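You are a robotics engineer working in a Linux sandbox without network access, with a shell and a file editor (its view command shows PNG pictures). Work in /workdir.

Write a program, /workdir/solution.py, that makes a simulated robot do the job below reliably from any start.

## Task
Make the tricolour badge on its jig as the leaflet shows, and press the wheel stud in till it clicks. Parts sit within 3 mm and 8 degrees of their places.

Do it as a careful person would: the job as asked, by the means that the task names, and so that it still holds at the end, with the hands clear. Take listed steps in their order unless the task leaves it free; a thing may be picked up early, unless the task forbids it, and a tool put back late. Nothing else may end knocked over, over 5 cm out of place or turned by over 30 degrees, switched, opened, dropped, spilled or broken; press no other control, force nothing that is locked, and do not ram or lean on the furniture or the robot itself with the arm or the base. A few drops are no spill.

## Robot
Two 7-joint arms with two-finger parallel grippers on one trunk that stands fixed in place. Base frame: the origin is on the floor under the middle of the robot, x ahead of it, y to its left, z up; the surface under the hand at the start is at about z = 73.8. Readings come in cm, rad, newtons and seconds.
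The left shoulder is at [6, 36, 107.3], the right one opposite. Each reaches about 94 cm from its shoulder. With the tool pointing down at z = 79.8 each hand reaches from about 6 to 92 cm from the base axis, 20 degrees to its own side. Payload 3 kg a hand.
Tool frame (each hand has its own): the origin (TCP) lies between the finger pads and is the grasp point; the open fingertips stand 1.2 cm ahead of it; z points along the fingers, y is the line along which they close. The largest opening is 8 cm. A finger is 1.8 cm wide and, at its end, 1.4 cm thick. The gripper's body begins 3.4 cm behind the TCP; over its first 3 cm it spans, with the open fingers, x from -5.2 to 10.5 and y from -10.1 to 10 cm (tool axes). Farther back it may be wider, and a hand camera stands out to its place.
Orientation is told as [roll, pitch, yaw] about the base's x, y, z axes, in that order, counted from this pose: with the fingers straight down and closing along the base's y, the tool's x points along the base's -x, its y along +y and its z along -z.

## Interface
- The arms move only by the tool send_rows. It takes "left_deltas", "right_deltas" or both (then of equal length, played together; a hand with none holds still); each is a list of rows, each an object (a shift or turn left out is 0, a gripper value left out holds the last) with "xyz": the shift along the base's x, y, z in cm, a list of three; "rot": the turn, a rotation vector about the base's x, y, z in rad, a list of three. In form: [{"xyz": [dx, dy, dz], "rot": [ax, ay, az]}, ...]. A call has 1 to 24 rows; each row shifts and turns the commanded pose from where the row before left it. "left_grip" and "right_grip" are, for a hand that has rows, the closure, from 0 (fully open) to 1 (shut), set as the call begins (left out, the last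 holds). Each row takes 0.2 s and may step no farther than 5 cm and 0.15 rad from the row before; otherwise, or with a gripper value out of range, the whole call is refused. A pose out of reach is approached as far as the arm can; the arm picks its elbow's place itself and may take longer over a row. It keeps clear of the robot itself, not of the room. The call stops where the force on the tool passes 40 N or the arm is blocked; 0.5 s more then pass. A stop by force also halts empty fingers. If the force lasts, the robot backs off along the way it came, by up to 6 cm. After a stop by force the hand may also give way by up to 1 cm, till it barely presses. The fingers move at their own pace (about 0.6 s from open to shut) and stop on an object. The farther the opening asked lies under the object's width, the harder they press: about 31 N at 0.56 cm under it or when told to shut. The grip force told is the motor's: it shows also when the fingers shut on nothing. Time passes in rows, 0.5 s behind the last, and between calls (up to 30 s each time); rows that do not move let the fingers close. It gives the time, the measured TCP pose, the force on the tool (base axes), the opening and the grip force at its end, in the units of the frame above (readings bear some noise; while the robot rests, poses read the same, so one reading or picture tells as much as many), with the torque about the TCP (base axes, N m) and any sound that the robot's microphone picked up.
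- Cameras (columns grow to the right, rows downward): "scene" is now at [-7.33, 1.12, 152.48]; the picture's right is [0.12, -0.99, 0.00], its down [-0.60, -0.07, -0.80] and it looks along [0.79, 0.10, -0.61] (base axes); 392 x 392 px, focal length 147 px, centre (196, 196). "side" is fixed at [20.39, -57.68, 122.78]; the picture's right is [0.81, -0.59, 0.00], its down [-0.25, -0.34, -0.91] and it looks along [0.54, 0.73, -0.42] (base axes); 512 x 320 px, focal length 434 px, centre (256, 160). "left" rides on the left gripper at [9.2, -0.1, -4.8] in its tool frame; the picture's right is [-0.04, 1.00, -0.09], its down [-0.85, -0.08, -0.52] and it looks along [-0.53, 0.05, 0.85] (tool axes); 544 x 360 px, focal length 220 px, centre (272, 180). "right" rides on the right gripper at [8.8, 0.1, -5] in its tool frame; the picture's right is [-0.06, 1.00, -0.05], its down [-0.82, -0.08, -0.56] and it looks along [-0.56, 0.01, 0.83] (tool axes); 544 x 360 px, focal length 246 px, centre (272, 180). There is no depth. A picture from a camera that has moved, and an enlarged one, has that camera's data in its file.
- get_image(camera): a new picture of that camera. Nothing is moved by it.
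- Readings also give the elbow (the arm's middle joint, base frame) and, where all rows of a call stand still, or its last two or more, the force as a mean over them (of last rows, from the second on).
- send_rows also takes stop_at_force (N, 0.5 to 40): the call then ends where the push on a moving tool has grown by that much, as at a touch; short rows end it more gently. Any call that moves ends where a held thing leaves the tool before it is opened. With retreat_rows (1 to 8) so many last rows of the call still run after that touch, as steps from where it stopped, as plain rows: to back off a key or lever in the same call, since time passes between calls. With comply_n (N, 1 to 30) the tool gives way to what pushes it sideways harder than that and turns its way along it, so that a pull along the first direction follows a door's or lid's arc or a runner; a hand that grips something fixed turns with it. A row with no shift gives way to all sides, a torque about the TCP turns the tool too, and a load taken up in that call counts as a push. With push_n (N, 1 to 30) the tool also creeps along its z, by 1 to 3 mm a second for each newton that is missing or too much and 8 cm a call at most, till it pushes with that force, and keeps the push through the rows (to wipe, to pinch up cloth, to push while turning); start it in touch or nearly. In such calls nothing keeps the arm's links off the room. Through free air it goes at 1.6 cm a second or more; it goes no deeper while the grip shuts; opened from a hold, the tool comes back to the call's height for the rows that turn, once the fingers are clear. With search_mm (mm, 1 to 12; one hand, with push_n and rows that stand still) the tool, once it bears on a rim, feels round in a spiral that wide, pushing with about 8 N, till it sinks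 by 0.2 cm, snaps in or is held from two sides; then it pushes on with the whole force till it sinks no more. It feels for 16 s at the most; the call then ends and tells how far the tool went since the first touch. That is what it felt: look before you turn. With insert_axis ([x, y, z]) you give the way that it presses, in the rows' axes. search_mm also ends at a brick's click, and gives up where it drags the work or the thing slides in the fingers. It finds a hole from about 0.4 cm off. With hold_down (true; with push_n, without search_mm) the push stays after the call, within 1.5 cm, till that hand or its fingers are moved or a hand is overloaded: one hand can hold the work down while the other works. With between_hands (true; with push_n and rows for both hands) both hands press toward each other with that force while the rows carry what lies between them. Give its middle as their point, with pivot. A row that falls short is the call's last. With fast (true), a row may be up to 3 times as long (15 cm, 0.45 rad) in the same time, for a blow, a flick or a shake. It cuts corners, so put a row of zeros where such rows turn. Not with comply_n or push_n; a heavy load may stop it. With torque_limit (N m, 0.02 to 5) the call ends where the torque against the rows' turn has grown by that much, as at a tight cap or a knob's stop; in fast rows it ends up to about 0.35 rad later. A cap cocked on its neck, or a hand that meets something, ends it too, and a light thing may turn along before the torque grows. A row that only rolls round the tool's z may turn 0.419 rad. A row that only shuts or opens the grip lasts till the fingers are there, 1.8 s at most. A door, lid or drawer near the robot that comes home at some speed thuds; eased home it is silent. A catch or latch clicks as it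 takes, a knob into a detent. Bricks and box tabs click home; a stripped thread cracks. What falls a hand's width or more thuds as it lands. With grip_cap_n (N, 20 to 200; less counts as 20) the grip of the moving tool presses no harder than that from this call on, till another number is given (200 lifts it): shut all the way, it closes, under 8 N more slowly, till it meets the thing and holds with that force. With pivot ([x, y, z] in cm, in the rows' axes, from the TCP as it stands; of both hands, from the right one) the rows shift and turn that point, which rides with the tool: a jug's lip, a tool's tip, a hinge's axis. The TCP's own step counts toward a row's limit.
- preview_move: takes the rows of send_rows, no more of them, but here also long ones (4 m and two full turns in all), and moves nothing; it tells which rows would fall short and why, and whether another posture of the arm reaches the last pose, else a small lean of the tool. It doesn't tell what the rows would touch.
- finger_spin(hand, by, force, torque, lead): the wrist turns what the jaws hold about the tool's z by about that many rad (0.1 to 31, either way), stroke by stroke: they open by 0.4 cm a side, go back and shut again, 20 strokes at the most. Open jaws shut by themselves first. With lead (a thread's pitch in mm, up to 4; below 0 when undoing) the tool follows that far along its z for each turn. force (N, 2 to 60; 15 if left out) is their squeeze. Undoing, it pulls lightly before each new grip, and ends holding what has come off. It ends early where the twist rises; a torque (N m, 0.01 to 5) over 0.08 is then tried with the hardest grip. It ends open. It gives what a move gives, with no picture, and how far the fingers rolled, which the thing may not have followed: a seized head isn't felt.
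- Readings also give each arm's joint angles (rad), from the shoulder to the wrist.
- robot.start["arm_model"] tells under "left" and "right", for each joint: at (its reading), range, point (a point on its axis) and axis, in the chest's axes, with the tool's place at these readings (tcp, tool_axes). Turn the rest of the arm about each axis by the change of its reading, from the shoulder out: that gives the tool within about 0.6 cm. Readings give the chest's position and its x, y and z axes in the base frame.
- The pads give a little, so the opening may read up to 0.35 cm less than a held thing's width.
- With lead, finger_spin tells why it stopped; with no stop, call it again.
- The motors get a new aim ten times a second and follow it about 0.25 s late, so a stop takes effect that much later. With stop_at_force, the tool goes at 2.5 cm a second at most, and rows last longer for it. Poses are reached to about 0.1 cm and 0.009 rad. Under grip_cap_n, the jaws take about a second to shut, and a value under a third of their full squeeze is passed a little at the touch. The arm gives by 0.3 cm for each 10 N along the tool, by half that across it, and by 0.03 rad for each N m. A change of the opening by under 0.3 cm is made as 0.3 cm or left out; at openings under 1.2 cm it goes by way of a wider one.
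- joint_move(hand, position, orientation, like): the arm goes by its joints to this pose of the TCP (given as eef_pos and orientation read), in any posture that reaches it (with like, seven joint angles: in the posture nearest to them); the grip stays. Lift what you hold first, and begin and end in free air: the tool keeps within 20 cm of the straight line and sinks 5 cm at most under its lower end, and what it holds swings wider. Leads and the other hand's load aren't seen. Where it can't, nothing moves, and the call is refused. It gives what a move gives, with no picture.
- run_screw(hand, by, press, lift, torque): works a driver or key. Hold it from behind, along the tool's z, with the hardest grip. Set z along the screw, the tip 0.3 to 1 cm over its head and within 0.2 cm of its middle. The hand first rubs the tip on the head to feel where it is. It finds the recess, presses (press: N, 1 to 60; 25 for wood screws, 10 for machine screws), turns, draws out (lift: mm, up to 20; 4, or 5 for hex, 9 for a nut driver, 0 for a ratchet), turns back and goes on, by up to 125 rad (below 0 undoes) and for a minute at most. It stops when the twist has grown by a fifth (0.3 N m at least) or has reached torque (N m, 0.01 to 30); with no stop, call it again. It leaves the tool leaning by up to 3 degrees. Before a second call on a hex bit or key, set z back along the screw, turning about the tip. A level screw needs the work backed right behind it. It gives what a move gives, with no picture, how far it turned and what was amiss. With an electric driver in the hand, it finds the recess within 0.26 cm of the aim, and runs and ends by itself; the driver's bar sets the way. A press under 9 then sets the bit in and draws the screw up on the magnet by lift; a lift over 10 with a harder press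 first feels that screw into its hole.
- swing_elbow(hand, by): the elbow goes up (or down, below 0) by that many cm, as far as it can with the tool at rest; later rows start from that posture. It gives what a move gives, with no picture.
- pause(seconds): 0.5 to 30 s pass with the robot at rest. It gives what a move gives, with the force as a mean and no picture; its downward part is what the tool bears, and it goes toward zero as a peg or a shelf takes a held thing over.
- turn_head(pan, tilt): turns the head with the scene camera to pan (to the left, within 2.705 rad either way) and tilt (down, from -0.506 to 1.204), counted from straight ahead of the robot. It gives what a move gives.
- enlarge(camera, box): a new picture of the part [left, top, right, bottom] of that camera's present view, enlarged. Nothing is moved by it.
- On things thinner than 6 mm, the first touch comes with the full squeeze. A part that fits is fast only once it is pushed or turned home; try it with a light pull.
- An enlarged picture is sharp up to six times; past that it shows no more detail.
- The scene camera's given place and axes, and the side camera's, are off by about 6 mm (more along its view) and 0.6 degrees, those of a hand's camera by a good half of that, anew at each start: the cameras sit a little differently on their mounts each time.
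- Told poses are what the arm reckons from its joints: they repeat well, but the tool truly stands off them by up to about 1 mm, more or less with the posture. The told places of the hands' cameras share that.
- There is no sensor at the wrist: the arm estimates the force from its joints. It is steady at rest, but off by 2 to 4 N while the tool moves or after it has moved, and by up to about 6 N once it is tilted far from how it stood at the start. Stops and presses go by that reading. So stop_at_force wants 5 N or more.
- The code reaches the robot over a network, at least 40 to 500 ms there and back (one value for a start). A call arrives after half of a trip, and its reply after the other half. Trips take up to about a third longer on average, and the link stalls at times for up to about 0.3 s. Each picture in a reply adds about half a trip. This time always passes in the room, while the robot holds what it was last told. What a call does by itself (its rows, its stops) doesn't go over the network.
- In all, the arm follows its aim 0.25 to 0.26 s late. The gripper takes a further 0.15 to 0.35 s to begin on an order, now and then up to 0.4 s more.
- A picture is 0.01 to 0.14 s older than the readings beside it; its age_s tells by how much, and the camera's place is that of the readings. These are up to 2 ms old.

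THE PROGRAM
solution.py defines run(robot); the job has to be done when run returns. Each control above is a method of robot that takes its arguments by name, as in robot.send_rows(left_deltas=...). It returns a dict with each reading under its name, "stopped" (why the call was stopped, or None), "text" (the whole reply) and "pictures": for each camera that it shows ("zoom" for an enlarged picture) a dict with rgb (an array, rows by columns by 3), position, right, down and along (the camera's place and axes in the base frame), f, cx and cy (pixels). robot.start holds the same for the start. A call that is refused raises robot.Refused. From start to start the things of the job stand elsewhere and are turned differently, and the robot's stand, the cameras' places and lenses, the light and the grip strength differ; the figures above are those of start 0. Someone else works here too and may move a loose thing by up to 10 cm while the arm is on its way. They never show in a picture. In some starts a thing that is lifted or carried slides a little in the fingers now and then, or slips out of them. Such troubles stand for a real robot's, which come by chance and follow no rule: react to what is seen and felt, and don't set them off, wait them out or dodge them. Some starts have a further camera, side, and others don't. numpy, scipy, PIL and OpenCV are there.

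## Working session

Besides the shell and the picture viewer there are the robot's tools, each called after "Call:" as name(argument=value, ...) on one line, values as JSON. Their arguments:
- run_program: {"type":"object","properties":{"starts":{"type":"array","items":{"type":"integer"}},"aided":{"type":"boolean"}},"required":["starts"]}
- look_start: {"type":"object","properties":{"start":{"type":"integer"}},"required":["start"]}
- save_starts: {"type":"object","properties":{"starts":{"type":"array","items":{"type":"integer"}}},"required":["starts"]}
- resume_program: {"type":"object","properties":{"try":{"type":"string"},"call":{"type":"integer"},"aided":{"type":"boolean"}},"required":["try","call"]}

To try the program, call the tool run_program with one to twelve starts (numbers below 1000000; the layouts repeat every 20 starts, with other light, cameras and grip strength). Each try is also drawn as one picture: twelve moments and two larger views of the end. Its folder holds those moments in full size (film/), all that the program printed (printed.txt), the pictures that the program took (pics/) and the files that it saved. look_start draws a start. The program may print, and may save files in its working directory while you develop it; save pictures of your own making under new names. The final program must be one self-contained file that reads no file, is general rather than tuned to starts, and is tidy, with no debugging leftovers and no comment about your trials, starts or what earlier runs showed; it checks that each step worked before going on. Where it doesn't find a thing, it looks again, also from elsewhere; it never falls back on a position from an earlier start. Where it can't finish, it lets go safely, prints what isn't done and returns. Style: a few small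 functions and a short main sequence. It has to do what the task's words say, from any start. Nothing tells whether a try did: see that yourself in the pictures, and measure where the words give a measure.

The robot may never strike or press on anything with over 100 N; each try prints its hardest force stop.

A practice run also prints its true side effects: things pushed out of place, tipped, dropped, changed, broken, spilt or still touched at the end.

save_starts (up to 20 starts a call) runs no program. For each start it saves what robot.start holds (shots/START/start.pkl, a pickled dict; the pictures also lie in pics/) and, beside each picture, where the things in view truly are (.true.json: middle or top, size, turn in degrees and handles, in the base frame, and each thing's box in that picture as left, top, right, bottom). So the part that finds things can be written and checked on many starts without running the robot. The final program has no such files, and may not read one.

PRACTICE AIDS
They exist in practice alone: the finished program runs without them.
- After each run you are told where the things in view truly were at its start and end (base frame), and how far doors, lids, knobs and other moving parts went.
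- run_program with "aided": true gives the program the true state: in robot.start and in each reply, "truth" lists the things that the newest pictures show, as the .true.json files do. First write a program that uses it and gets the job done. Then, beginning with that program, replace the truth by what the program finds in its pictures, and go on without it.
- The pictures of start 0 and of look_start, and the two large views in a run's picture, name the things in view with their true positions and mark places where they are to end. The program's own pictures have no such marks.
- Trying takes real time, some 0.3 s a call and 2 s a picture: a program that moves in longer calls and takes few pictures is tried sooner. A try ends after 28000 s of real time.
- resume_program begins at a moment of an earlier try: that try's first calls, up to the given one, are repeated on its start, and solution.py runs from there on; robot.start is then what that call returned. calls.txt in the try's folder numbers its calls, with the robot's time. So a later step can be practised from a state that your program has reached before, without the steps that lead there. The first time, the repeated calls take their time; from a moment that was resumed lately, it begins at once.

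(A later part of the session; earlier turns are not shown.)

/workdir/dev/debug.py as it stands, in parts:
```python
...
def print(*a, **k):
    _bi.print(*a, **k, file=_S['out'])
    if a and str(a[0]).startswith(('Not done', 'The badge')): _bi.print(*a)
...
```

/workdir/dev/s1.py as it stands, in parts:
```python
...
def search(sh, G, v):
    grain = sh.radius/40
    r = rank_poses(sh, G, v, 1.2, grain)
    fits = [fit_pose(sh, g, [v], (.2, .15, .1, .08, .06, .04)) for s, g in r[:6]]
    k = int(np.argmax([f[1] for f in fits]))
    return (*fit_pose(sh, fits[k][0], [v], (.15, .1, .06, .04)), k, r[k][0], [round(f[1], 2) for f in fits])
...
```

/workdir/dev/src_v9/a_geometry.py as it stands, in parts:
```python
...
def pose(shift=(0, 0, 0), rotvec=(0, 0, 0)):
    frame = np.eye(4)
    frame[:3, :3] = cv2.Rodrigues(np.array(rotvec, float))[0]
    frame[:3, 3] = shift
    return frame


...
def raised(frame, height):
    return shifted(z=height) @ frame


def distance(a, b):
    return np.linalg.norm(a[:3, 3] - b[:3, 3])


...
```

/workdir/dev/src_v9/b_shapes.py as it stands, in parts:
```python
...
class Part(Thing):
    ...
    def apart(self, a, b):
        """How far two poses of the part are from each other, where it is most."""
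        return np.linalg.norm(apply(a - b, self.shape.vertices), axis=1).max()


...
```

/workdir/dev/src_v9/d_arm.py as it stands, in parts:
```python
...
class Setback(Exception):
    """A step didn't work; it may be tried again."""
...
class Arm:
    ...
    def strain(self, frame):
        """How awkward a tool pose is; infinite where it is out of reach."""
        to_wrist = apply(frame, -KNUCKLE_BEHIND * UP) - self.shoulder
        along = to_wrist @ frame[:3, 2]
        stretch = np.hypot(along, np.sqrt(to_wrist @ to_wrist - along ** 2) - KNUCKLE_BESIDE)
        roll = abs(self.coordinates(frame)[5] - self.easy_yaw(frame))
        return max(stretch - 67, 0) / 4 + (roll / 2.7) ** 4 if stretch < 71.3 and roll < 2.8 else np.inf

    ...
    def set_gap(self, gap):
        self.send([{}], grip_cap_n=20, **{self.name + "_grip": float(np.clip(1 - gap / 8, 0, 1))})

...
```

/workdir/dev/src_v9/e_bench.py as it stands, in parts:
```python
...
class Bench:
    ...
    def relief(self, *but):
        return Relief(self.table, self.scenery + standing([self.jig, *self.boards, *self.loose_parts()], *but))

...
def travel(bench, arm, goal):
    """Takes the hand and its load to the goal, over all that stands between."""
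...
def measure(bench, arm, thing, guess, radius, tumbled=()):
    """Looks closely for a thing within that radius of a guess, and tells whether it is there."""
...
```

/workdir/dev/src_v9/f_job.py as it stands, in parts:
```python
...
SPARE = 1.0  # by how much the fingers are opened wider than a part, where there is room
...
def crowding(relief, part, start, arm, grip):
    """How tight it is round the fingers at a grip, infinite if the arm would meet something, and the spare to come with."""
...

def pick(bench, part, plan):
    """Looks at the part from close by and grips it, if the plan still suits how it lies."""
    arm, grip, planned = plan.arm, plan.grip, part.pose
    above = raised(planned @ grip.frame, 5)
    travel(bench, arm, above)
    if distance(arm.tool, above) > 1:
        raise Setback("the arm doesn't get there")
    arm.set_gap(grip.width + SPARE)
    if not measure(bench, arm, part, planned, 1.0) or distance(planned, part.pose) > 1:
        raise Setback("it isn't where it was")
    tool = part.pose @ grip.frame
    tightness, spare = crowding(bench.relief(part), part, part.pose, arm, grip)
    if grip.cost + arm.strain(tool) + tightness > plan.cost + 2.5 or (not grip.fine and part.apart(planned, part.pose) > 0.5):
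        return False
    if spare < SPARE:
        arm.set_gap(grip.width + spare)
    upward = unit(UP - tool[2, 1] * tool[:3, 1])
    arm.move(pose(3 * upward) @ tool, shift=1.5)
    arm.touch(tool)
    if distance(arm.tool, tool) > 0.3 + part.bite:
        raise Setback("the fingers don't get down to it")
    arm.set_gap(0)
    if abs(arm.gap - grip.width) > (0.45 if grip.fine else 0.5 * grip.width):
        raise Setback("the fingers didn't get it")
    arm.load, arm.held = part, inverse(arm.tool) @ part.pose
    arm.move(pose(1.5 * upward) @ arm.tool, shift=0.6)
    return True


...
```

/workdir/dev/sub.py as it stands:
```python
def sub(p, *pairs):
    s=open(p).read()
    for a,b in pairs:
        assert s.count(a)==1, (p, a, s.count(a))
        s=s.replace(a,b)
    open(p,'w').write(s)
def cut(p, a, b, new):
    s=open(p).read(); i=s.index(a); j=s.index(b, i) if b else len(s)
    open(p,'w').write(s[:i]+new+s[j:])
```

```bash
cd /workdir && python dev/brief.py 032 'back right c0.73' | cut -c1-1500; grep -n "" runs/032_start89/log.txt | sed -n 1,90p | cut -c1-200
```

```text
== 032_start85
== 032_start86
== 032_start87
== 032_start88
== 032_start89
[64] back right c0.73 #17:0.51 [82]stop i(.01,.04,.40|2,-0|j.66) [89]stop i(.02,.03,.43|1,-0|j.67) i(-.08,.08,.47|0,-0|j.66) [104]stop #34:0.44 i(.22,.06,.46|7,0|j.7) [110]stop #38:0.43 i(.05,.18,.56|2,0|j.68) #40:0.44 #42:0.4 i(-.08,-.05,.06|1,-0|j.61) #46:0.4 S(.07,-.00|0,0|j.59) OK pv pv pv pv
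== 032_start91
== 032_start92
== 032_start93
== 032_start95
== 032_start96
== 032_start97
== 032_start98
1:     [1] t=1.1 left 1 rows {'grip_cap_n': 20, 'left_grip': 0.0} -> [ 50.68  18.88 106.26] F [0.1, 0.2, 0.2] gap 8.0  
2:calibrated left 0.36 [-0.1  -0.16 -0.  ]
3:     [4] t=4.7 right 1 rows {'grip_cap_n': 20, 'right_grip': 0.0} -> [ 50.35 -24.22 100.89] F [-0.6, 1.5, 0.7] gap 8.0  
4:calibrated right 0.42 [ 0.17 -0.29 -0.17]
5:  #001 survey/find jig: [0.65] [75.07 -2.38 78.2 ] tilt 0.1 yaw -5.9 d [-1.02  0.42  1.04]
6:TABLE 73.8 -> 74.7
7:leaflet ['[87.15  0.77 74.7 ] tilt 0.0 yaw -5.0']
8:  #002 run/survey rosette board: [0.54] [ 68.02 -21.27  74.46] tilt 0.0 yaw -12.0 d [ 0.52 -0.02  0.11]
9:  #003 run/survey fan: [0.45 0.45] [ 73.25 -17.45  76.23] tilt 0.0 yaw -12.0 d [ 0.29 -0.06 -0.12]
10:  #004 run/survey fan: [0.51] [ 59.89 -14.58  76.25] tilt 0.0 yaw -12.1 d [ 0.18  0.05 -0.1 ]
11:  #005 run/survey fan: [0.45 0.44] [ 66.71 -17.45  76.24] tilt 0.0 yaw 24.1 d [ 0.01  0.24 -0.11]
12:  #006 run/survey large rosette: [0.24 0.54] [ 58.63 -30.26  75.31] tilt 8.4 yaw 6.0 d [ 0.38 -0.01 -1.32]
13:  #007 run/survey small rosette: [0.53] [ 68.26 -26.2   76.63] tilt 0.0 yaw 5.8 d [0.01 0.05 0.01]
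14:  #008 run/survey wheel stud: [0.65] [ 76.   -24.92  76.56] tilt 89.9 yaw 97.0 d [-0.06 -0.14 -0.45]
15:  #009 run/survey tail board: [0.54] [74.37 17.26 74.62] tilt 0.1 yaw -5.3 d [ 0.12  0.01 -0.09]
16:  #010 run/survey back: [0.24 0.52] [79.99 10.94 76.01] tilt 6.3 yaw 147.4 d [ 0.17  0.39 -0.36]
17:  #011 run/survey green tail: [0.05 0.23] NONE [82.86 50.47 76.58] tilt 3.0 yaw 55.9 d [1.28 3.11 0.04]
18:  #012 run/survey green tail: [0.11 0.66] [64.67 14.68 76.49] tilt 0.0 yaw 161.2 d [-9.38  2.89 -0.06]
19:  #013 run/survey white tail: [0.76] [65.69 21.72 75.7 ] tilt 1.9 yaw -168.4 d [ 0.49  0.44 -0.84]
20:  #014 run/survey orange tail: [0.2  0.55] [75.01 17.22 76.17] tilt 5.3 yaw -5.4 d [ 0.8  -0.53 -0.38]
21:     [32] t=59.7 left 10 rows {'stop_at_force': 8} -> [49.98 -0.11 76.85] F [-2.1, -0.9, 1.2] gap 8.0  
22:     feel error [ 0.06 -0.11 -0.05  0.23  0.    0.  ]
23:     touch [-4.6, 0.5, 14.0] [ 0.01 -0.05  0.84]
24:TABLE 74.7 -> 74.54
25:PLAN none back
26:PLAN [41] back left cost 2.71 grip [0.2  0.04 1.48] w 5.36 c 1.70 pick [79.93 10.92 77.51  0.   -0.07 -0.36] place [50.33  0.75 76.72 -0.17  0.05 -1.88] real 120
27:     [43] t=78.7 left 1 rows {'grip_cap_n': 20, 'left_grip': 0.20499999999999996} -> [79.95 10.91 82.54] F [0.2, -1.5, 0.1] gap 6.5  
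28:  #015 lay_aside/pick back: [0.58] [79.84 11.02 75.88] tilt 6.3 yaw 147.4 d [-0.15  0.08 -0.14]
29:     [46] t=83.9 left 12 rows {'stop_at_force': 8} -> [79.78 10.91 78.1 ] F [-0.2, -1.1, 2.6] gap 6.5  
30:     feel error [ 0.01 -0.07  0.03  0.15  0.06 -0.13]
31:     touch [0.6, -1.2, 1.5] [ 0.   -0.03  0.09]
32:     [50] t=90.5 left 1 rows {'grip_cap_n': 20, 'left_grip': 1.0} -> [79.78 10.97 77.42] F [0.3, -1.5, 1.5] gap 5.2  
33:     [53] t=98.9 left 7 rows {'stop_at_force': 8} -> [50.34  0.8  77.46] F [0.0, -0.7, 0.3] gap 5.2  
34:     feel error [ 0.07  0.04 -0.01 -0.03 -0.03 -0.26]
35:     touch [-0.9, 0.5, -1.5] [ 0.01 -0.06 -0.03]
36:     [57] t=105.6 left 1 rows {'grip_cap_n': 20, 'left_grip': 0.275} -> [50.31  0.69 76.75] F [-1.0, 0.3, -1.2] gap 5.8  
37:     joint_move 114.5 [-0.037, -0.518, -0.054, 2.578, -0.028, 1.079, -0.068] None
38:  #016 lay_aside/find back: [0.4  0.41 0.41 0.27] [50.14  0.46 75.02] tilt 7.0 yaw 61.4 d [-0.13 -0.03 -0.19]
39:PLAN [64] back right cost 0.73 grip [0.   0.   1.25] w 5.36 c 0.10 pick [50.06  0.33 76.26  0.1  -0.07  1.07] place [75.07 -2.38 79.37 -0.   -0.   -0.1 ] real 176
40:     [66] t=135.4 right 1 rows {'grip_cap_n': 20, 'right_grip': 0.20499999999999996} -> [50.07  0.39 81.27] F [-0.6, -0.7, -0.1] gap 6.5  
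41:  #017 move_part/pick back: [0.51] [50.19  0.48 75.04] tilt 6.9 yaw 61.3 d [0.05 0.02 0.02]
42:     [69] t=140.6 right 12 rows {'stop_at_force': 8} -> [50.04  0.43 76.99] F [-1.8, 1.3, -0.6] gap 6.5  
43:     feel error [-0.05  0.06  0.01 -0.38  0.07  0.13]
44:     touch [-1.2, 0.5, 0.2] [ 0.03 -0.03  0.02]
45:     [73] t=147.2 right 1 rows {'grip_cap_n': 20, 'right_grip': 1.0} -> [50.14  0.33 76.32] F [-1.3, 0.5, 0.6] gap 5.31  
46:  #018 insert/check_hold back: [0.52] [75.09 -2.47 80.61] tilt 0.3 yaw -5.9 d [-0.01 -0.05 -0.02]
47:  #019 check_hold/check_jig jig: [0.73] [74.93 -2.3  78.06] tilt 0.1 yaw -5.4 d [-0.14  0.08  0.02]
48:     rel [ 0.18 -0.15  2.55] [-0.24 -0.05 -0.57] 
49:  #020 line_up/check_hold back: [0.5] [74.92 -2.32 79.27] tilt 0.3 yaw -5.4 d [-0.02 -0.03 -0.  ]
50:  #021 check_hold/check_jig jig: [0.71] [74.9  -2.33 78.09] tilt 0.1 yaw -5.4 d [-0.03 -0.03  0.03]
51:     rel [0.02 0.01 1.18] [-0.3  -0.13 -0.03] 
52:     [79] t=157.4 right 3 rows {'stop_at_force': 8} -> [74.84 -2.27 80.34] F [0.7, -0.9, 0.8] gap 5.31  
53:     feel error [-0.08  0.02  0.01  0.22 -0.17 -0.03]
54:     [80] t=158.8 right 3 rows {'stop_at_force': 8} -> [74.95 -2.31 80.01] F [0.8, 0.2, 0.3] gap 5.31  
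55:     feel error [ 0.03 -0.02 -0.03  0.26  0.28 -0.03]
56:     [81] t=160.2 right 3 rows {'stop_at_force': 8} -> [74.96 -2.24 79.86] F [-0.1, 0.0, 1.0] gap 5.31  
57:     feel error [ 0.04  0.05  0.1  -0.25  0.33 -0.03]
58:     [82] t=162.1 right 4 rows {'stop_at_force': 8} -> [74.89 -2.27 79.76] F [0.6, 0.4, -0.4] gap 5.31 STOP stopped in row 4 (right hand): the force on the tool changed by as much as was asked; the
59:     feel error [-0.03  0.02  0.28  0.02 -0.5   0.09]
60:  #022 insert/check_hold back: [0.47 0.47] [74.9  -2.28 78.5 ] tilt 2.2 yaw -5.5 d [0.02 0.03 0.05]
61:  #023 check_hold/check_jig jig: [0.66] [74.88 -2.32 78.11] tilt 0.1 yaw -5.3 d [-0.02  0.01  0.02]
62:     rel [0.01 0.04 0.4 ] [-0.34 -2.18 -0.19] 
63:  #024 line_up/check_hold back: [0.51] [75.04 -2.33 79.38] tilt 0.1 yaw -5.4 d [ 0.02 -0.04 -0.05]
64:  #025 check_hold/check_jig jig: [0.71] [74.93 -2.33 78.09] tilt 0.1 yaw -5.4 d [ 0.05 -0.01 -0.02]
65:     rel [0.11 0.01 1.28] [-0.1   0.14 -0.02] 
66:     [86] t=168.3 right 3 rows {'stop_at_force': 8} -> [75.06 -2.3  80.27] F [-1.3, -0.3, 0.1] gap 5.31  
67:     feel error [-0.    0.   -0.06 -0.15  0.26 -0.01]
68:     [87] t=169.7 right 2 rows {'stop_at_force': 8} -> [75.12 -2.29 80.05] F [0.1, -0.4, -0.5] gap 5.31  
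69:     feel error [ 0.06  0.01  0.01  0.11 -0.05  0.32]
70:     [88] t=171.1 right 3 rows {'stop_at_force': 8} -> [74.98 -2.26 79.86] F [-0.9, 0.1, 1.7] gap 5.31  
71:     feel error [-0.08  0.04  0.1   0.1  -0.17 -0.25]
72:     [89] t=172.7 right 4 rows {'stop_at_force': 8} -> [74.94 -2.3  79.78] F [-0.4, -0.5, 0.8] gap 5.31 STOP stopped in row 4 (right hand): the force on the tool changed by as much as was asked; th
73:     feel error [-0.12  0.    0.3  -0.16  0.09 -0.13]
74:  #026 insert/check_hold back: [0.47 0.47] [74.95 -2.3  78.54] tilt 1.1 yaw -5.6 d [0.02 0.04 0.06]
75:  #027 check_hold/check_jig jig: [0.67] [74.92 -2.33 78.1 ] tilt 0.1 yaw -5.3 d [-0.01 -0.    0.01]
76:     rel [0.02 0.03 0.43] [-0.25 -1.09 -0.31] 
77:  #028 line_up/check_hold back: [0.49] [74.88 -2.33 79.33] tilt 0.1 yaw -5.3 d [ 0.01 -0.05 -0.11]
78:  #029 check_hold/check_jig jig: [0.71] [74.94 -2.33 78.08] tilt 0.2 yaw -5.3 d [ 0.01  0.   -0.02]
79:     rel [-0.05 -0.01  1.25] [-0.23  0.1   0.09] 
80:     [93] t=178.7 right 3 rows {'stop_at_force': 8} -> [74.85 -2.34 80.3 ] F [0.0, 0.1, 0.3] gap 5.31  
81:     feel error [ 0.03 -0.06 -0.07  0.29  0.11  0.06]
82:     [94] t=179.9 right 2 rows {'stop_at_force': 8} -> [74.84 -2.33 80.02] F [0.1, 0.4, -0.1] gap 5.31  
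83:     feel error [ 0.02 -0.05 -0.06  0.29  0.11  0.06]
84:     [95] t=181.1 right 2 rows {'stop_at_force': 8} -> [74.84 -2.23 79.88] F [-0.4, 0.0, -1.1] gap 5.31  
85:     feel error [ 0.02  0.05  0.08 -0.27 -0.41  0.09]
86:     [96] t=182.8 right 4 rows {'stop_at_force': 8} -> [74.86 -2.23 79.86] F [-0.6, -1.1, 4.0] gap 5.31  
87:     feel error [ 0.04  0.05  0.34 -0.02 -0.15 -0.04]
88:  #030 insert/check_hold back: [0.46 0.46] [74.82 -2.26 78.58] tilt 0.4 yaw -5.3 d [-0.04  0.01  0.08]
89:  #031 check_hold/check_jig jig: [0.66] [74.89 -2.35 78.11] tilt 0.2 yaw -5.2 d [-0.05 -0.02  0.03]
90:     rel [-0.08  0.08  0.47] [-0.05 -0.46 -0.11] 
```

```bash
cd /workdir && cat src/a_geometry.py src/b_shapes.py
```

```text
"""Builds the tricolour badge on its jig: back, tails, fans, rosettes, wheel stud.

Every thing has a mesh, whose pose is fitted to the pictures of the hand cameras: first by its
colour, then by its edges. Lengths are in cm, angles in rad, poses are 4 x 4 matrices.
"""
import itertools
from collections import namedtuple
from contextlib import suppress
from copy import copy
from functools import lru_cache

import cv2
import numpy as np
from numpy.lib.stride_tricks import sliding_window_view
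from scipy.linalg import eigvalsh
from scipy.ndimage import gaussian_filter
from scipy.spatial.transform import Rotation

# ---------------------------------------------------------------- poses

DEG = np.pi / 180
UP = np.array([0.0, 0.0, 1.0])
DOWN = np.diag([-1.0, 1.0, -1.0, 1.0])

# How far a fit may shift a pose along x, y, z and turn it about them.
FREE = (1, 1, 1, 0.3, 0.3, 0.3)
LEVEL = (1, 1, 1, 0.002, 0.002, 0.3)
NEARLY_LEVEL = (1, 1, 1, 0.005, 0.005, 0.3)
SLIDING = (1, 1, 0.003, 0.002, 0.002, 0.1)
UNTURNED = (1, 1, 1, 0.003, 0.003, 0.003)


def pose(shift=(0, 0, 0), rotvec=(0, 0, 0)):
    frame = np.eye(4)
    frame[:3, :3] = cv2.Rodrigues(np.array(rotvec, float))[0]
    frame[:3, 3] = shift
    return frame


def shifted(x=0.0, y=0.0, z=0.0):
    return pose((x, y, z))


def turned(x=0.0, y=0.0, z=0.0):
    return pose(rotvec=(x, y, z))


def raised(frame, height):
    return shifted(z=height) @ frame


def distance(a, b):
    return np.linalg.norm(a[:3, 3] - b[:3, 3])


def inverse(frame):
    return np.linalg.inv(frame)


def apply(frame, points):
    return np.asarray(points) @ frame[:3, :3].T + frame[:3, 3]


def unit(vectors):
    return vectors / (np.linalg.norm(vectors, axis=-1, keepdims=True) + 1e-12)


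def wrap(angle):
    return (angle + np.pi) % (2 * np.pi) - np.pi


def nudged(frame, step):
    """The pose shifted by step[:3] and turned about its own origin by step[3:], in base axes."""
    result = pose(rotvec=step[3:]) @ frame
    result[:3, 3] = frame[:3, 3] + step[:3]
    return result


def step_between(start, goal):
    turn = Rotation.from_matrix(goal[:3, :3] @ start[:3, :3].T).as_rotvec()
    return np.r_[goal[:3, 3] - start[:3, 3], turn]


# ---------------------------------------------------------------- meshes
# A solid is an array of closed loops (loop, corner, xyz); neighbouring loops are joined by faces.


def lathe(profile, sides=32):
    """Revolves (radius, height) pairs about z."""
    a = np.arange(sides) * 2 * np.pi / sides
    return np.array([np.c_[r * np.cos(a), r * np.sin(a), np.full(sides, z)] for r, z in profile])


def capped(*loops):
    loops = np.array(loops, float)
    first, last = (np.broadcast_to(loop.mean(0), loop.shape) for loop in loops[[0, -1]])
    return np.array([first, *loops, last])


def level(outline, z):
    return np.c_[outline, np.full(len(outline), z)]


def prism(outline, bottom, top):
    return capped(level(outline, bottom), level(outline, top))


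def mirrored(half):
    return list(half) + [(x, -y) for x, y in half[::-1] if y]


def rectangle(x0, x1, y0, y1):
    return [(x0, y0), (x1, y0), (x1, y1), (x0, y1)]


def box(x0, x1, y0, y1, bottom, top):
    return prism(rectangle(x0, x1, y0, y1), bottom, top)


def slab(x0, x1, y0, y1, bottom, top, radius):
    """A box with rounded edges."""
    x, z = (radius - arc(radius, np.arange(4) * 30 * DEG)).T
    rings = [*zip(z, bottom + x), *zip(x, top - z)]
    return capped(*(level(rectangle(x0 + d, x1 - d, y0 + d, y1 - d), height) for d, height in rings))


def arc(radius, angles):
    return np.c_[radius * np.cos(angles), radius * np.sin(angles)]


class Shape:
    """A rigid thing made of solids, with points sampled along their edges, and of covers, which only hide."""

    def __init__(self, solids, spacing=0.15, covers=()):
        self.solids, self.covers = list(solids), list(covers)
        self.vertices, quads, edges = connect(self.solids + self.covers)
        self.middle = (self.vertices.min(0) + self.vertices.max(0)) / 2
        self.radius = np.linalg.norm(self.vertices - self.middle, axis=1).max()
        corners = self.vertices[quads]
        normals = np.cross(corners[:, 2] - corners[:, 0], corners[:, 3] - corners[:, 1])
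        real, normals = np.linalg.norm(normals, axis=1) > 1e-7, unit(normals)
        self.triangles = np.concatenate([corners[real][:, :3], corners[real][:, [0, 2, 3]]])

        edges = edges[edges[:, 0] < sum(solid.size for solid in self.solids) / 3]
        edges = edges[np.sort(np.unique(self.vertices[edges[:, :2]].mean(1).round(4), axis=0, return_index=True)[1])]
        length = np.linalg.norm(self.vertices[edges[:, 1]] - self.vertices[edges[:, 0]], axis=1)
        cosine = normals[edges[:, 2:]].prod(1).sum(1)
        counts = np.ceil(length / spacing).astype(int) * (real[edges[:, 2:]].all(1) & (cosine < 0.9995) & (length > 0.03))
        share = np.concatenate([(np.arange(n) + 0.5) / n for n in counts if n])[:, None]
        start, end = self.vertices[edges[:, :2].repeat(counts, 0).T]
        faces = edges[:, 2:].repeat(counts, 0)
        self.points, self.tangents = start + share * (end - start), unit(end - start)
        self.sharp = cosine.repeat(counts) < 0.8
        widths = 2 * np.linalg.norm(np.cross(corners.mean(1)[faces] - start[:, None], self.tangents[:, None]), axis=2)
        self.faces = normals[faces] * widths[..., None]


def connect(solids):
    """The solids' vertices, their faces as four vertex numbers, and their edges as two vertex and two face numbers."""
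    vertices, quads, edges = np.empty((0, 3)), np.empty((0, 4), int), []
    for solid in solids:
        v = len(vertices) + np.arange(solid.size // 3).reshape(solid.shape[:2])
        w, f = np.roll(v, -1, 1), v[:-1] - len(vertices) + len(quads)
        vertices = np.r_[vertices, solid.reshape(-1, 3)]
        quads = np.r_[quads, np.dstack([v[:-1], w[:-1], w[1:], v[1:]]).reshape(-1, 4)]
        edges += [np.dstack([v[1:-1], w[1:-1], f[:-1], f[1:]]), np.dstack([v[:-1], v[1:], f, np.roll(f, 1, 1)])]
    return vertices, quads, np.concatenate([table.reshape(-1, 4) for table in edges])


# ---------------------------------------------------------------- the things of the job


def pleats(inner, outer, angles):
    heights = np.where(np.arange(len(angles)) % 2, 0.7, 0.1)
    return np.stack([np.c_[arc(radius, angles), heights] for radius in (inner, outer)], 1)


def rosette_shape(count, radius, hub, hole, foot):
    return Shape([
        pleats(hub, radius + 0.07, np.linspace(0, 2 * np.pi, 2 * count + 1)),
        lathe([(foot, 0), (radius, 0), (radius, 0.087), (hub, 0.087)], 48),
        lathe([(hub, 0.087), (hub, 0.7), (hole + 0.08, 0.7), (hole, 0.62), (hole, -0.55),
               (foot - 0.12, -0.55), (foot, -0.43), (foot, 0)], 24)], 0.2)


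def fan_shape():
    share = np.linspace(-1, 1, 27)
    inner, outer = arc(1.33, 0.967 * share), arc(3.95, 1.02 * share)
    sheet = np.stack([level(inner, 0), level(outer, 0), level(outer, 0.09), level(inner, 0.09)], 1)
    eyelet = lathe([(0.458, 0.65), (0.458, 0.705), (0.27, 0.705), (0.27, 0)], 20) + [FAN_EYELET, 0, 0]
    return Shape([pleats(1.34, 4.01, 0.988 * share), capped(*sheet), eyelet], 0.2)


def tail_shape():
    outline = mirrored([*arc(0.58, np.arange(4) * 30 * DEG), (-0.37, 0.585), (-1.8, 1), (-10, 1), (-9, 0)])
    eyelet = lathe([(0.27, 0.3), (0.53, 0.3), (0.53, 0.31), (0.27, 0.31), (0.27, 0.3), (0.53, 0.3)], 20)
    return Shape([prism(outline, 0, 0.3), eyelet], 0.1)


def back_shape():
    def pin(x, y, z, height):
        return lathe([(0, 0), (0.22, 0), (0.22, height - 0.11), (0.12, height), (0, height)], 12) + [x, y, z]

    bar = rectangle(0.75, 1.45, -1.8, 1.8)
    return Shape([
        lathe([(0.34, 0), (2.7, 0), (2.7, 0.69), (0.44, 0.69), (0.34, 0.6), (0.34, 0)], 48),
        prism(mirrored([(-1.5, 2.33), (-3.37, 2.58), (-3.97, 0.81)]), 0.003, 0.22),
        capped(level(rectangle(0.87, 1.33, -1.68, 1.68), -0.6), level(bar, -0.48), level(bar, 0)),
        *(pin(x, y, 0.69, 0.56) for x, y in arc(FAN_EYELET, FAN_TURNS)),
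        *(pin(*seat[:3, 3], 0.46) for seat in TAIL_SEATS.values()),
        *(apply(turned(z=a + np.pi), box(1.56, 2.62, -0.03, 0.03, 0.69, 1.1)) for a in FAN_TURNS)])


def stud_shape():
    return Shape([lathe([(0.29, 0), (1.2, 0), (1.2, 0.7), (1.1, 0.8), (0, 0.8)]),
                  lathe([(0, -2.6), (0.17, -2.6), (0.29, -2.48), (0.29, 0)], 20),
                  lathe([(0.85, 0.8), (0.85, 0.805), (0, 0.805)])], 0.1)


def slotted_block(origin):
    outer, slot = rectangle(-3.57, 2.29, -2.25, 2.25), rectangle(0.68, 1.46, -1.85, 1.85)
    return np.array([level(slot, -0.8), level(outer, -0.8), level(outer, 0), level(slot, 0), level(slot, -0.8)]) + origin


def jig_shape():
    steps = mirrored([(0.8, 1.5), (0.8, 1.22), (0.68, 1.1), (0.2, 1.1)])
    rest = capped(*[[(-0.4, y, -0.8), (0.4, y, -0.8), (0.4, y, z), (-0.4, y, z)] for z, y in steps])
    return Shape([slab(-15.15, 4.83, -6.8, 6.8, -JIG_HEIGHT, -0.79, 0.28), slotted_block(0),
                  *(apply(seat @ shifted(-7.5, 0, -0.235), rest) for seat in TAIL_SEATS.values())], 0.25)


def tail_board_shape():
    risers = [box(x - 0.37, x + 0.37, y - 0.7, y + 0.7, 0.9, 1.8) for x in (-1.4, -8.0) for y in (-4.8, 0, 4.8)]
    return Shape([slab(-10.75, 10.75, -7.5, 7.5, 0, 0.95, 0.15), slotted_block([7.2, 0, 1.75]), *risers], 0.3)


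def rosette_board_shape():
    def tube(x, y, outer, inner, top):
        return lathe([(inner, 0.9), (outer, 0.9), (outer, top), (inner, top), (inner, 0.9)], 16) + [x, y, 0]

    holders = [tube(-6.2, -4.8, 1.7, 1.33, 1.88), tube(1.4, -4.8, 1.1, 0.73, 1.88), tube(7.6, -4.8, 0.8, 0.36, 3.7),
               *(tube(x, 4.8, 0.8, 0, 1.8) for x in (-7.2, -0.4, 6.4))]
    return Shape([slab(-10.75, 10.75, -9.5, 9.5, 0, 0.95, 0.15), *holders], 0.3)


def fingers_shape(gap):
    pad = [(-0.9, -0.57), (0.9, -0.57), (0.9, 0.86), (0.66, 1.2), (-0.66, 1.2), (-0.9, 0.86)]
    link = capped(level(rectangle(-0.9, 0.9, 0.78, 1.44), -0.57),
                  *(level(rectangle(-1.05, 1.05, 1.76, 2.55), z) for z in (-2.23, -3.4)))
    finger = [prism(pad, 0, 0.95)[..., [0, 2, 1]], prism(pad, 0.95, 1.44)[..., [0, 2, 1]], link]
    return Shape([(solid + [0, gap / 2, 0]) * [1, side, 1] for side in (1, -1) for solid in finger], 0.1)


JIG_HEIGHT = 3.5
FAN_EYELET = 2.145
FAN_TURNS = np.array([0, 120, -120]) * DEG
TAIL_SEATS = {"green": pose((-2.94, -1.91, 0.22), (0, 0, 14 * DEG)),
              "white": pose((-3.44, 0, 0.22)),
              "orange": pose((-2.94, 1.91, 0.22), (0, 0, -14 * DEG))}


FINGERTIP = 1.2  # ahead of the TCP
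LEANS = (0, -10, 10, -20, 20, -27, 27, -33, 33, -39, 39, -45, 45)
UPRIGHT, NEVER = (-10, 20), (1, 0)  # ranges of leans
OVERTURNED = pose((0, 0, 0.7), (np.pi, 0, 0))

# A grip is the tool's pose in the part's frame, the width between the pads, how little it is liked,
# and whether it is fine enough to seat the part with; other grips only lay it down elsewhere.
Grip = namedtuple("Grip", "frame width cost fine")


def pinches(point, heading, width, cost=0.0, leans=LEANS, fine=UPRIGHT, depth=FINGERTIP):
    """Grips with the pads, depth cm ahead of the TCP, on a point: from above or leaning, and either way round."""
    return [Grip(pose(point, (0, 0, (heading + half) * DEG)) @ DOWN @ turned(y=lean * DEG) @ shifted(z=-depth),
                 width, cost + abs(lean) / 20, fine[0] <= lean <= fine[1]) for lean in leans for half in (0, 180)]


def headings(step, start=0, end=360):
    return [turned(z=a * DEG) for a in np.arange(start, end, step)]


def tilts(*angles):
    """No tilt, and each of these angles in every direction."""
    rings = [arc(a * DEG, np.arange(0, 360, 60 / k) * DEG) for k, a in enumerate(angles, 1)]
    return [np.eye(4)] + [turned(x, y) for ring in rings for x, y in ring]


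class Thing:
    """Something to be found. It lies with one of its turns and leans, its middle about level cm over the table."""

    def __init__(self, name, shape, look, turns, leans=(np.eye(4),), level=2.0, slack=LEVEL):
        self.name, self.shape, self.look, self.level, self.slack = name, shape, look, level, slack
        self.attitudes = [lean @ turn for lean in leans for turn in turns]
        self.outlines = turns[::1 + (len(turns) - 1) // 24]
        self.tumbled = []
        self.pose = None

    def middle(self):
        return apply(self.pose, self.shape.middle)

    def spans(self, frame, margin=0.0):
        """Whether that pose lies over this thing or its margin."""
        if self.pose is None or frame is None:
            return False
        corners, point = self.shape.vertices, (inverse(self.pose) @ frame)[:3, 3]
        return ((corners.min(0) - margin < point) & (point < corners.max(0) + margin))[:2].all()


class Part(Thing):
    """A part of the badge. It belongs on any one of its seats, which are poses in its support's frame.

    It is let go at one of its releases, counted from the seat; the later ones leave more room for the hand.
    Its anchor is the point that goes onto a pin or into a hole.
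    Its host is the loose rosette, if any, that has the hole; once well in that, it goes onward cm farther.
    After a fall it may lie in one of its tumbled attitudes; on its face it is taken by one of its back grips.
    The fingertips aim to pass a thin part by its bite, unless they meet what it lies on.
    """

    def __init__(self, name, shape, look, turns, *leans, support, seats, grips, has_face=True, on_edge=(), pleated=False,
                 bite=0.0, anchor=(0, 0, 0), host=None, onward=0.0, rest=None, releases=(shifted(z=0.08),)):
        super().__init__(name, shape, look, turns, *leans, slack=FREE)
        sides = [np.eye(4), OVERTURNED][:1 + has_face]
        self.tumbled = [[lean @ turn @ side for lean in tilts(12, 24, 38) for turn in turns] for side in sides]
        self.tumbled[0] += [turn @ side for side in on_edge for turn in turns]
        self.back_grips = [Grip(side @ grip.frame, grip.width, grip.cost, False) for grip in grips for side in sides[1:]]
        self.support, self.seats, self.grips, self.pleated, self.bite = support, seats, grips, pleated, bite
        self.anchor, self.host, self.onward, self.rest, self.releases = anchor, host, onward, rest, releases
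        self.tried = []

    def times_tried(self, tool):
        """How often the hand has set out for about that pose on account of this part."""
        return sum(distance(tool, other) < 3 and np.sum(tool[:3, :3] * other[:3, :3]) > 2.8 for other in self.tried)

    def apart(self, a, b):
        """How far two poses of the part are from each other, where it is most."""
        return np.linalg.norm(apply(a - b, self.shape.vertices), axis=1).max()


def back_part(jig):
    rim = [grip for z in (0.05, 0.3) for heading in (0, -12, 12)
           for grip in pinches((0, 0, z), heading, 5.36, 2 * z + abs(heading) / 20)]
    pins = [grip for a in FAN_TURNS for grip in pinches((*arc(-1.07, a)[0], 0.75), a / DEG, 4.0, 4, fine=NEVER)]
    return Part("back", back_shape(), "black", headings(10), tilts(11, 22),
                support=jig, seats=[np.eye(4)], grips=rim + pins)


def tail_part(colour, back):
    grips = [grip for x in np.linspace(-9, -2.4, 7) for grip in pinches((x, 0, -0.15), 0, 2.0, abs(x + 5.7), fine=(-10, 10))]
    grips += [grip for a in (0, -25, 25)
              for grip in pinches((*arc(0.4, a * DEG)[0], -0.15), a, 1.2, 4 + abs(a) / 25, fine=NEVER)]
    return Part(colour + " tail", tail_shape(), colour, headings(3), support=back, seats=[TAIL_SEATS[colour]],
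                grips=grips, bite=0.18, has_face=False, on_edge=[turned(x=a * DEG) for a in (-84, -68, -52, 52, 68, 84)],
                rest=apply(TAIL_SEATS[colour], (-7.5, 0, 0)), releases=[pose((0, 0, 0.08), (0, 6 * DEG, 0))])


def fan_part(back):
    grips = [grip for z in (0.12, 0.36) for a in (0, -13, 13, -26, 26)
             for grip in pinches((*arc(2.46, a * DEG)[0], z), 90 + a, 2.96, 2 * z + abs(a) / 15,
                                 fine=UPRIGHT if abs(a) < 20 else NEVER)]
    on_edge = [turned(x=tilt * DEG) @ turned(z=a * DEG) for tilt in (60, 90, 120) for a in (60, 90, 120, 270)]
    releases = [pose((0.8, 0, 0.08), (0, -a * DEG, 0)) @ shifted(-0.8) for a in (0, 4, 7, 10)]
    return Part("fan", fan_shape(), "orange pleats", headings(3), tilts(14), support=back, grips=grips, on_edge=on_edge,
                seats=[pose((0, 0, 0.69), (0, 0, a)) for a in FAN_TURNS], pleated=True, anchor=(FAN_EYELET, 0, 0),
                releases=releases)


def rosette_part(name, shape, look, pleat_count, width, back, height, host=None):
    grips = [grip for z in (0.15, 0.35) for heading in range(0, 180, 15)
             for grip in pinches((0, 0, z), heading, width, 2 * z)]
    pitch = 360 / pleat_count
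    return Part(name, shape, look, headings(pitch / 4, 0, pitch), tilts(8, 16, 24, 32), support=back,
                seats=[shifted(z=height) @ turn for turn in headings(10)], grips=grips, pleated=True, host=host)


def stud_part(back, rosette):
    """The stud is round, so its frame is always rolled to have y level; its fine grips close along y."""
    leans = (0, -20, -30, -40, -45, -50, -55, -70, -90, -110, -125, -140, 50, 70, 90, 110, 125, 140)
    across = [grip for depth in (0.6, 0.95) for grip in pinches((0, 0, 0.4), 0, 2.4, depth, leans, (-55, 0), depth)]
    slopes = [turned(y=a * DEG) for a in (90, 70)]
    askew = [Grip(shifted(z=z) @ inverse(slope) @ grip.frame, width, grip.cost, False) for slope in slopes
             for heading, z, width in ((20, 0.4, 2.5), (35, 0.4, 2.6), (48, 0.4, 2.8), (70, -0.7, 3.7), (90, -0.8, 3.6))
             for side in (1, -1) for grip in pinches((0, 0, 0), side * heading, width, 6 + heading / 45, depth=0.7)]
    lying = [turn @ slope for slope in slopes for turn in headings(7.5)]
    stud = Part("wheel stud", stud_shape(), "navy", lying + [np.eye(4), DOWN],
                support=back, seats=[shifted(z=2.79) @ turn for turn in headings(10)], grips=across + askew,
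                has_face=False, host=rosette, onward=1.65, releases=[shifted(z=0.3)])
    stud.back_grips = [grip._replace(frame=DOWN @ grip.frame) for heading in range(0, 180, 15)
                       for grip in pinches((0, 0, 1.5), heading, 0.58, fine=NEVER)]
    return stud


def badge_layers(jig):
    """The parts in the leaflet's order, with those together that lie side by side."""
    back = back_part(jig)
    large = rosette_part("large rosette", rosette_shape(28, 2.73, 0.896, 0.694, 1.234), "white pleats",
                         28, 5.5, back, 1.39)
    small = rosette_part("small rosette", rosette_shape(20, 1.82, 0.543, 0.343, 0.645), "green",
                         20, 3.7, back, 2.09, large)
    return [[back], [tail_part(colour, back) for colour in TAIL_SEATS], [fan_part(back) for _ in FAN_TURNS],
            [large], [small], [stud_part(back, small)]]
```

```bash
cd /workdir && grep -n "orange tail" runs/032_start86/log.txt | cut -c1-200; echo; grep -h "pick " runs/03[0-2]_*/log.txt | grep "#" | python -c "
import sys,re,numpy as np
rows=[]
for l in sys.stdin:
    m=re.search(r'pick ([a-z ]+):.* d \[(.*)\]',l)
    if m and 'NONE' not in l:
        d=np.array(m.group(2).split(),float); rows.append((np.linalg.norm(d),m.group(1),d))
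rows.sort(key=lambda r:-r[0])
print(len(rows))
for r in rows[:15]: print(r)
"
```

```text
19:  #013 run/survey orange tail: [0.66] [68.49 17.   75.15] tilt 3.3 yaw 11.8 d [ 0.44 -0.22 -0.54]
153:PLAN [155] orange tail left cost 0.16 grip [-5.7   0.    1.05] w 2.0 c 0.00 pick [63.11 15.87 75.85  0.    0.    0.2 ] place [66.95 -0.07 79.36  0.04  0.09 -0.54] real 257
155:  #049 move_part/pick orange tail: [0.7] [68.22 17.07 75.68] tilt 0.0 yaw 11.7 d [-0.48  0.05  0.88]
156:orange tail: it isn't where it was
161:  #052 look_afresh/find orange tail: [0.73] [68.85 16.95 74.87] tilt 3.4 yaw 12.0 d [ 0.71 -0.11 -0.81]
162:PLAN [173] orange tail right cost 1.01 grip [-5.7   0.    1.05] w 2.0 c 0.00 pick [63.14 15.83 75.97 -0.05 -0.03  3.35] place [66.96 -0.18 79.34  0.05  0.09  2.6 ] real 276
164:  #053 move_part/pick orange tail: [0.66] [68.16 17.05 75.61] tilt 0.8 yaw 12.2 d [-0.59  0.09  0.58]
169:  #054 insert/check_hold orange tail: [0.7] [71.72 -3.15 80.32] tilt 5.4 yaw -30.9 d [ 0.03 -0.1   0.03]
172:  #056 line_up/check_hold orange tail: [0.72] [71.63 -3.03 78.96] tilt 6.1 yaw -31.5 d [ 0.01 -0.01  0.04]
183:  #058 insert/check_hold orange tail: [0.73] [71.62 -2.92 77.8 ] tilt 5.9 yaw -31.1 d [-0.05  0.04  0.02]
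187:  #060 on_seat/sighting orange tail: [0.62] [71.73 -3.04 77.7 ] tilt 0.0 yaw -31.4 d [ 0.09 -0.07  0.02]
191:  #062 on_seat/sighting orange tail: [0.72] [71.75 -3.02 77.69] tilt 0.0 yaw -31.5 d [ 0.05 -0.04  0.04]
195:TRI orange tail [ 0.09 -0.04  0.01] [ 0.59 -0.09 -0.3 ]
196:SEAT orange tail True [ 0. -0.  0.] [-0.   -0.   -0.31]

332
(np.float64(3.502641860082187), 'white tail', array([-1.42,  2.75, -1.64]))
(np.float64(1.4415616532080757), 'wheel stud', array([-0.94,  0.08,  1.09]))
(np.float64(1.2035779991342481), 'orange tail', array([-0.02,  0.51,  1.09]))
(np.float64(1.1022250223978767), 'white tail', array([-0.49, -0.12,  0.98]))
(np.float64(1.0336827366266692), 'white tail', array([-0.6 , -0.19,  0.82]))
(np.float64(1.026547612144707), 'white tail', array([-0.57,  0.85,  0.08]))
(np.float64(1.0218610473053564), 'wheel stud', array([ 0.56,  0.09, -0.85]))
(np.float64(1.0036433629531958), 'orange tail', array([-0.48,  0.05,  0.88]))
(np.float64(0.9759610647971567), 'wheel stud', array([ 0.55, -0.32, -0.74]))
(np.float64(0.9441398201537736), 'orange tail', array([-0.15,  0.15,  0.92]))
(np.float64(0.9090654541890809), 'orange tail', array([-0.42, -0.1 ,  0.8 ]))
(np.float64(0.8925245094673872), 'white tail', array([-0.37, -0.06,  0.81]))
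(np.float64(0.8787491109526085), 'orange tail', array([-0.15,  0.21,  0.84]))
(np.float64(0.8451035439518639), 'white tail', array([-0.54,  0.01,  0.65]))
(np.float64(0.8322259308625272), 'orange tail', array([-0.59,  0.09,  0.58]))
```

```bash
cd /workdir && python - <<'EOF'
exec(open('dev/sub.py').read())
p='src/f_job.py'
cut(p,'def pick(bench, part, plan):','    if spare < SPARE:','''def approach(bench, arm, part, tool, gap):
    """Looks at the part from just above a tool pose. Returns how far it lies from where it was thought to."""
    above, planned = raised(tool, 5), part.pose
    travel(bench, arm, above)
    if distance(arm.tool, above) > 1:
        raise Setback("the arm doesn't get there")
    arm.set_gap(gap)
    if not measure(bench, arm, part, planned, 1.0) or np.hypot(*(part.pose - planned)[:2, 3]) > 1.2:
        raise Setback("it isn't where it was")
    return part.apart(planned, part.pose)


def pick(bench, part, plan):
    """Grips the part, if the plan still suits how it lies."""
    arm, grip = plan.arm, plan.grip
    surprise = approach(bench, arm, part, part.pose @ grip.frame, grip.width + SPARE)
    tool = part.pose @ grip.frame
    tightness, spare = crowding(bench.relief(part), part, part.pose, arm, grip)
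    if grip.cost + arm.strain(tool) + tightness > plan.cost + 2.5 or surprise > (2.0 if grip.fine else 0.5):
        return False
''')
EOF
cat dev/sub.py; sed -n 100,135p src/f_job.py
```

```text
def sub(p, *pairs):
    s=open(p).read()
    for a,b in pairs:
        assert s.count(a)==1, (p, a, s.count(a))
        s=s.replace(a,b)
    open(p,'w').write(s)
def cut(p, a, b, new):
    s=open(p).read(); i=s.index(a); j=s.index(b, i) if b else len(s)
    open(p,'w').write(s[:i]+new+s[j:])
            part.tried += [pick, place]
            return plan
    return None


# ---------------------------------------------------------------- handling


def approach(bench, arm, part, tool, gap):
    """Looks at the part from just above a tool pose. Returns how far it lies from where it was thought to."""
    above, planned = raised(tool, 5), part.pose
    travel(bench, arm, above)
    if distance(arm.tool, above) > 1:
        raise Setback("the arm doesn't get there")
    arm.set_gap(gap)
    if not measure(bench, arm, part, planned, 1.0) or np.hypot(*(part.pose - planned)[:2, 3]) > 1.2:
        raise Setback("it isn't where it was")
    return part.apart(planned, part.pose)


def pick(bench, part, plan):
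    """Grips the part, if the plan still suits how it lies."""
    arm, grip = plan.arm, plan.grip
    surprise = approach(bench, arm, part, part.pose @ grip.frame, grip.width + SPARE)
    tool = part.pose @ grip.frame
    tightness, spare = crowding(bench.relief(part), part, part.pose, arm, grip)
    if grip.cost + arm.strain(tool) + tightness > plan.cost + 2.5 or surprise > (2.0 if grip.fine else 0.5):
        return False
    if spare < SPARE:
        arm.set_gap(grip.width + spare)
    upward = unit(UP - tool[2, 1] * tool[:3, 1])
    arm.move(pose(3 * upward) @ tool, shift=1.5)
    arm.touch(tool)
    if distance(arm.tool, tool) > 0.3 + part.bite:
        raise Setback("the fingers don't get down to it")
    arm.set_gap(0)
```

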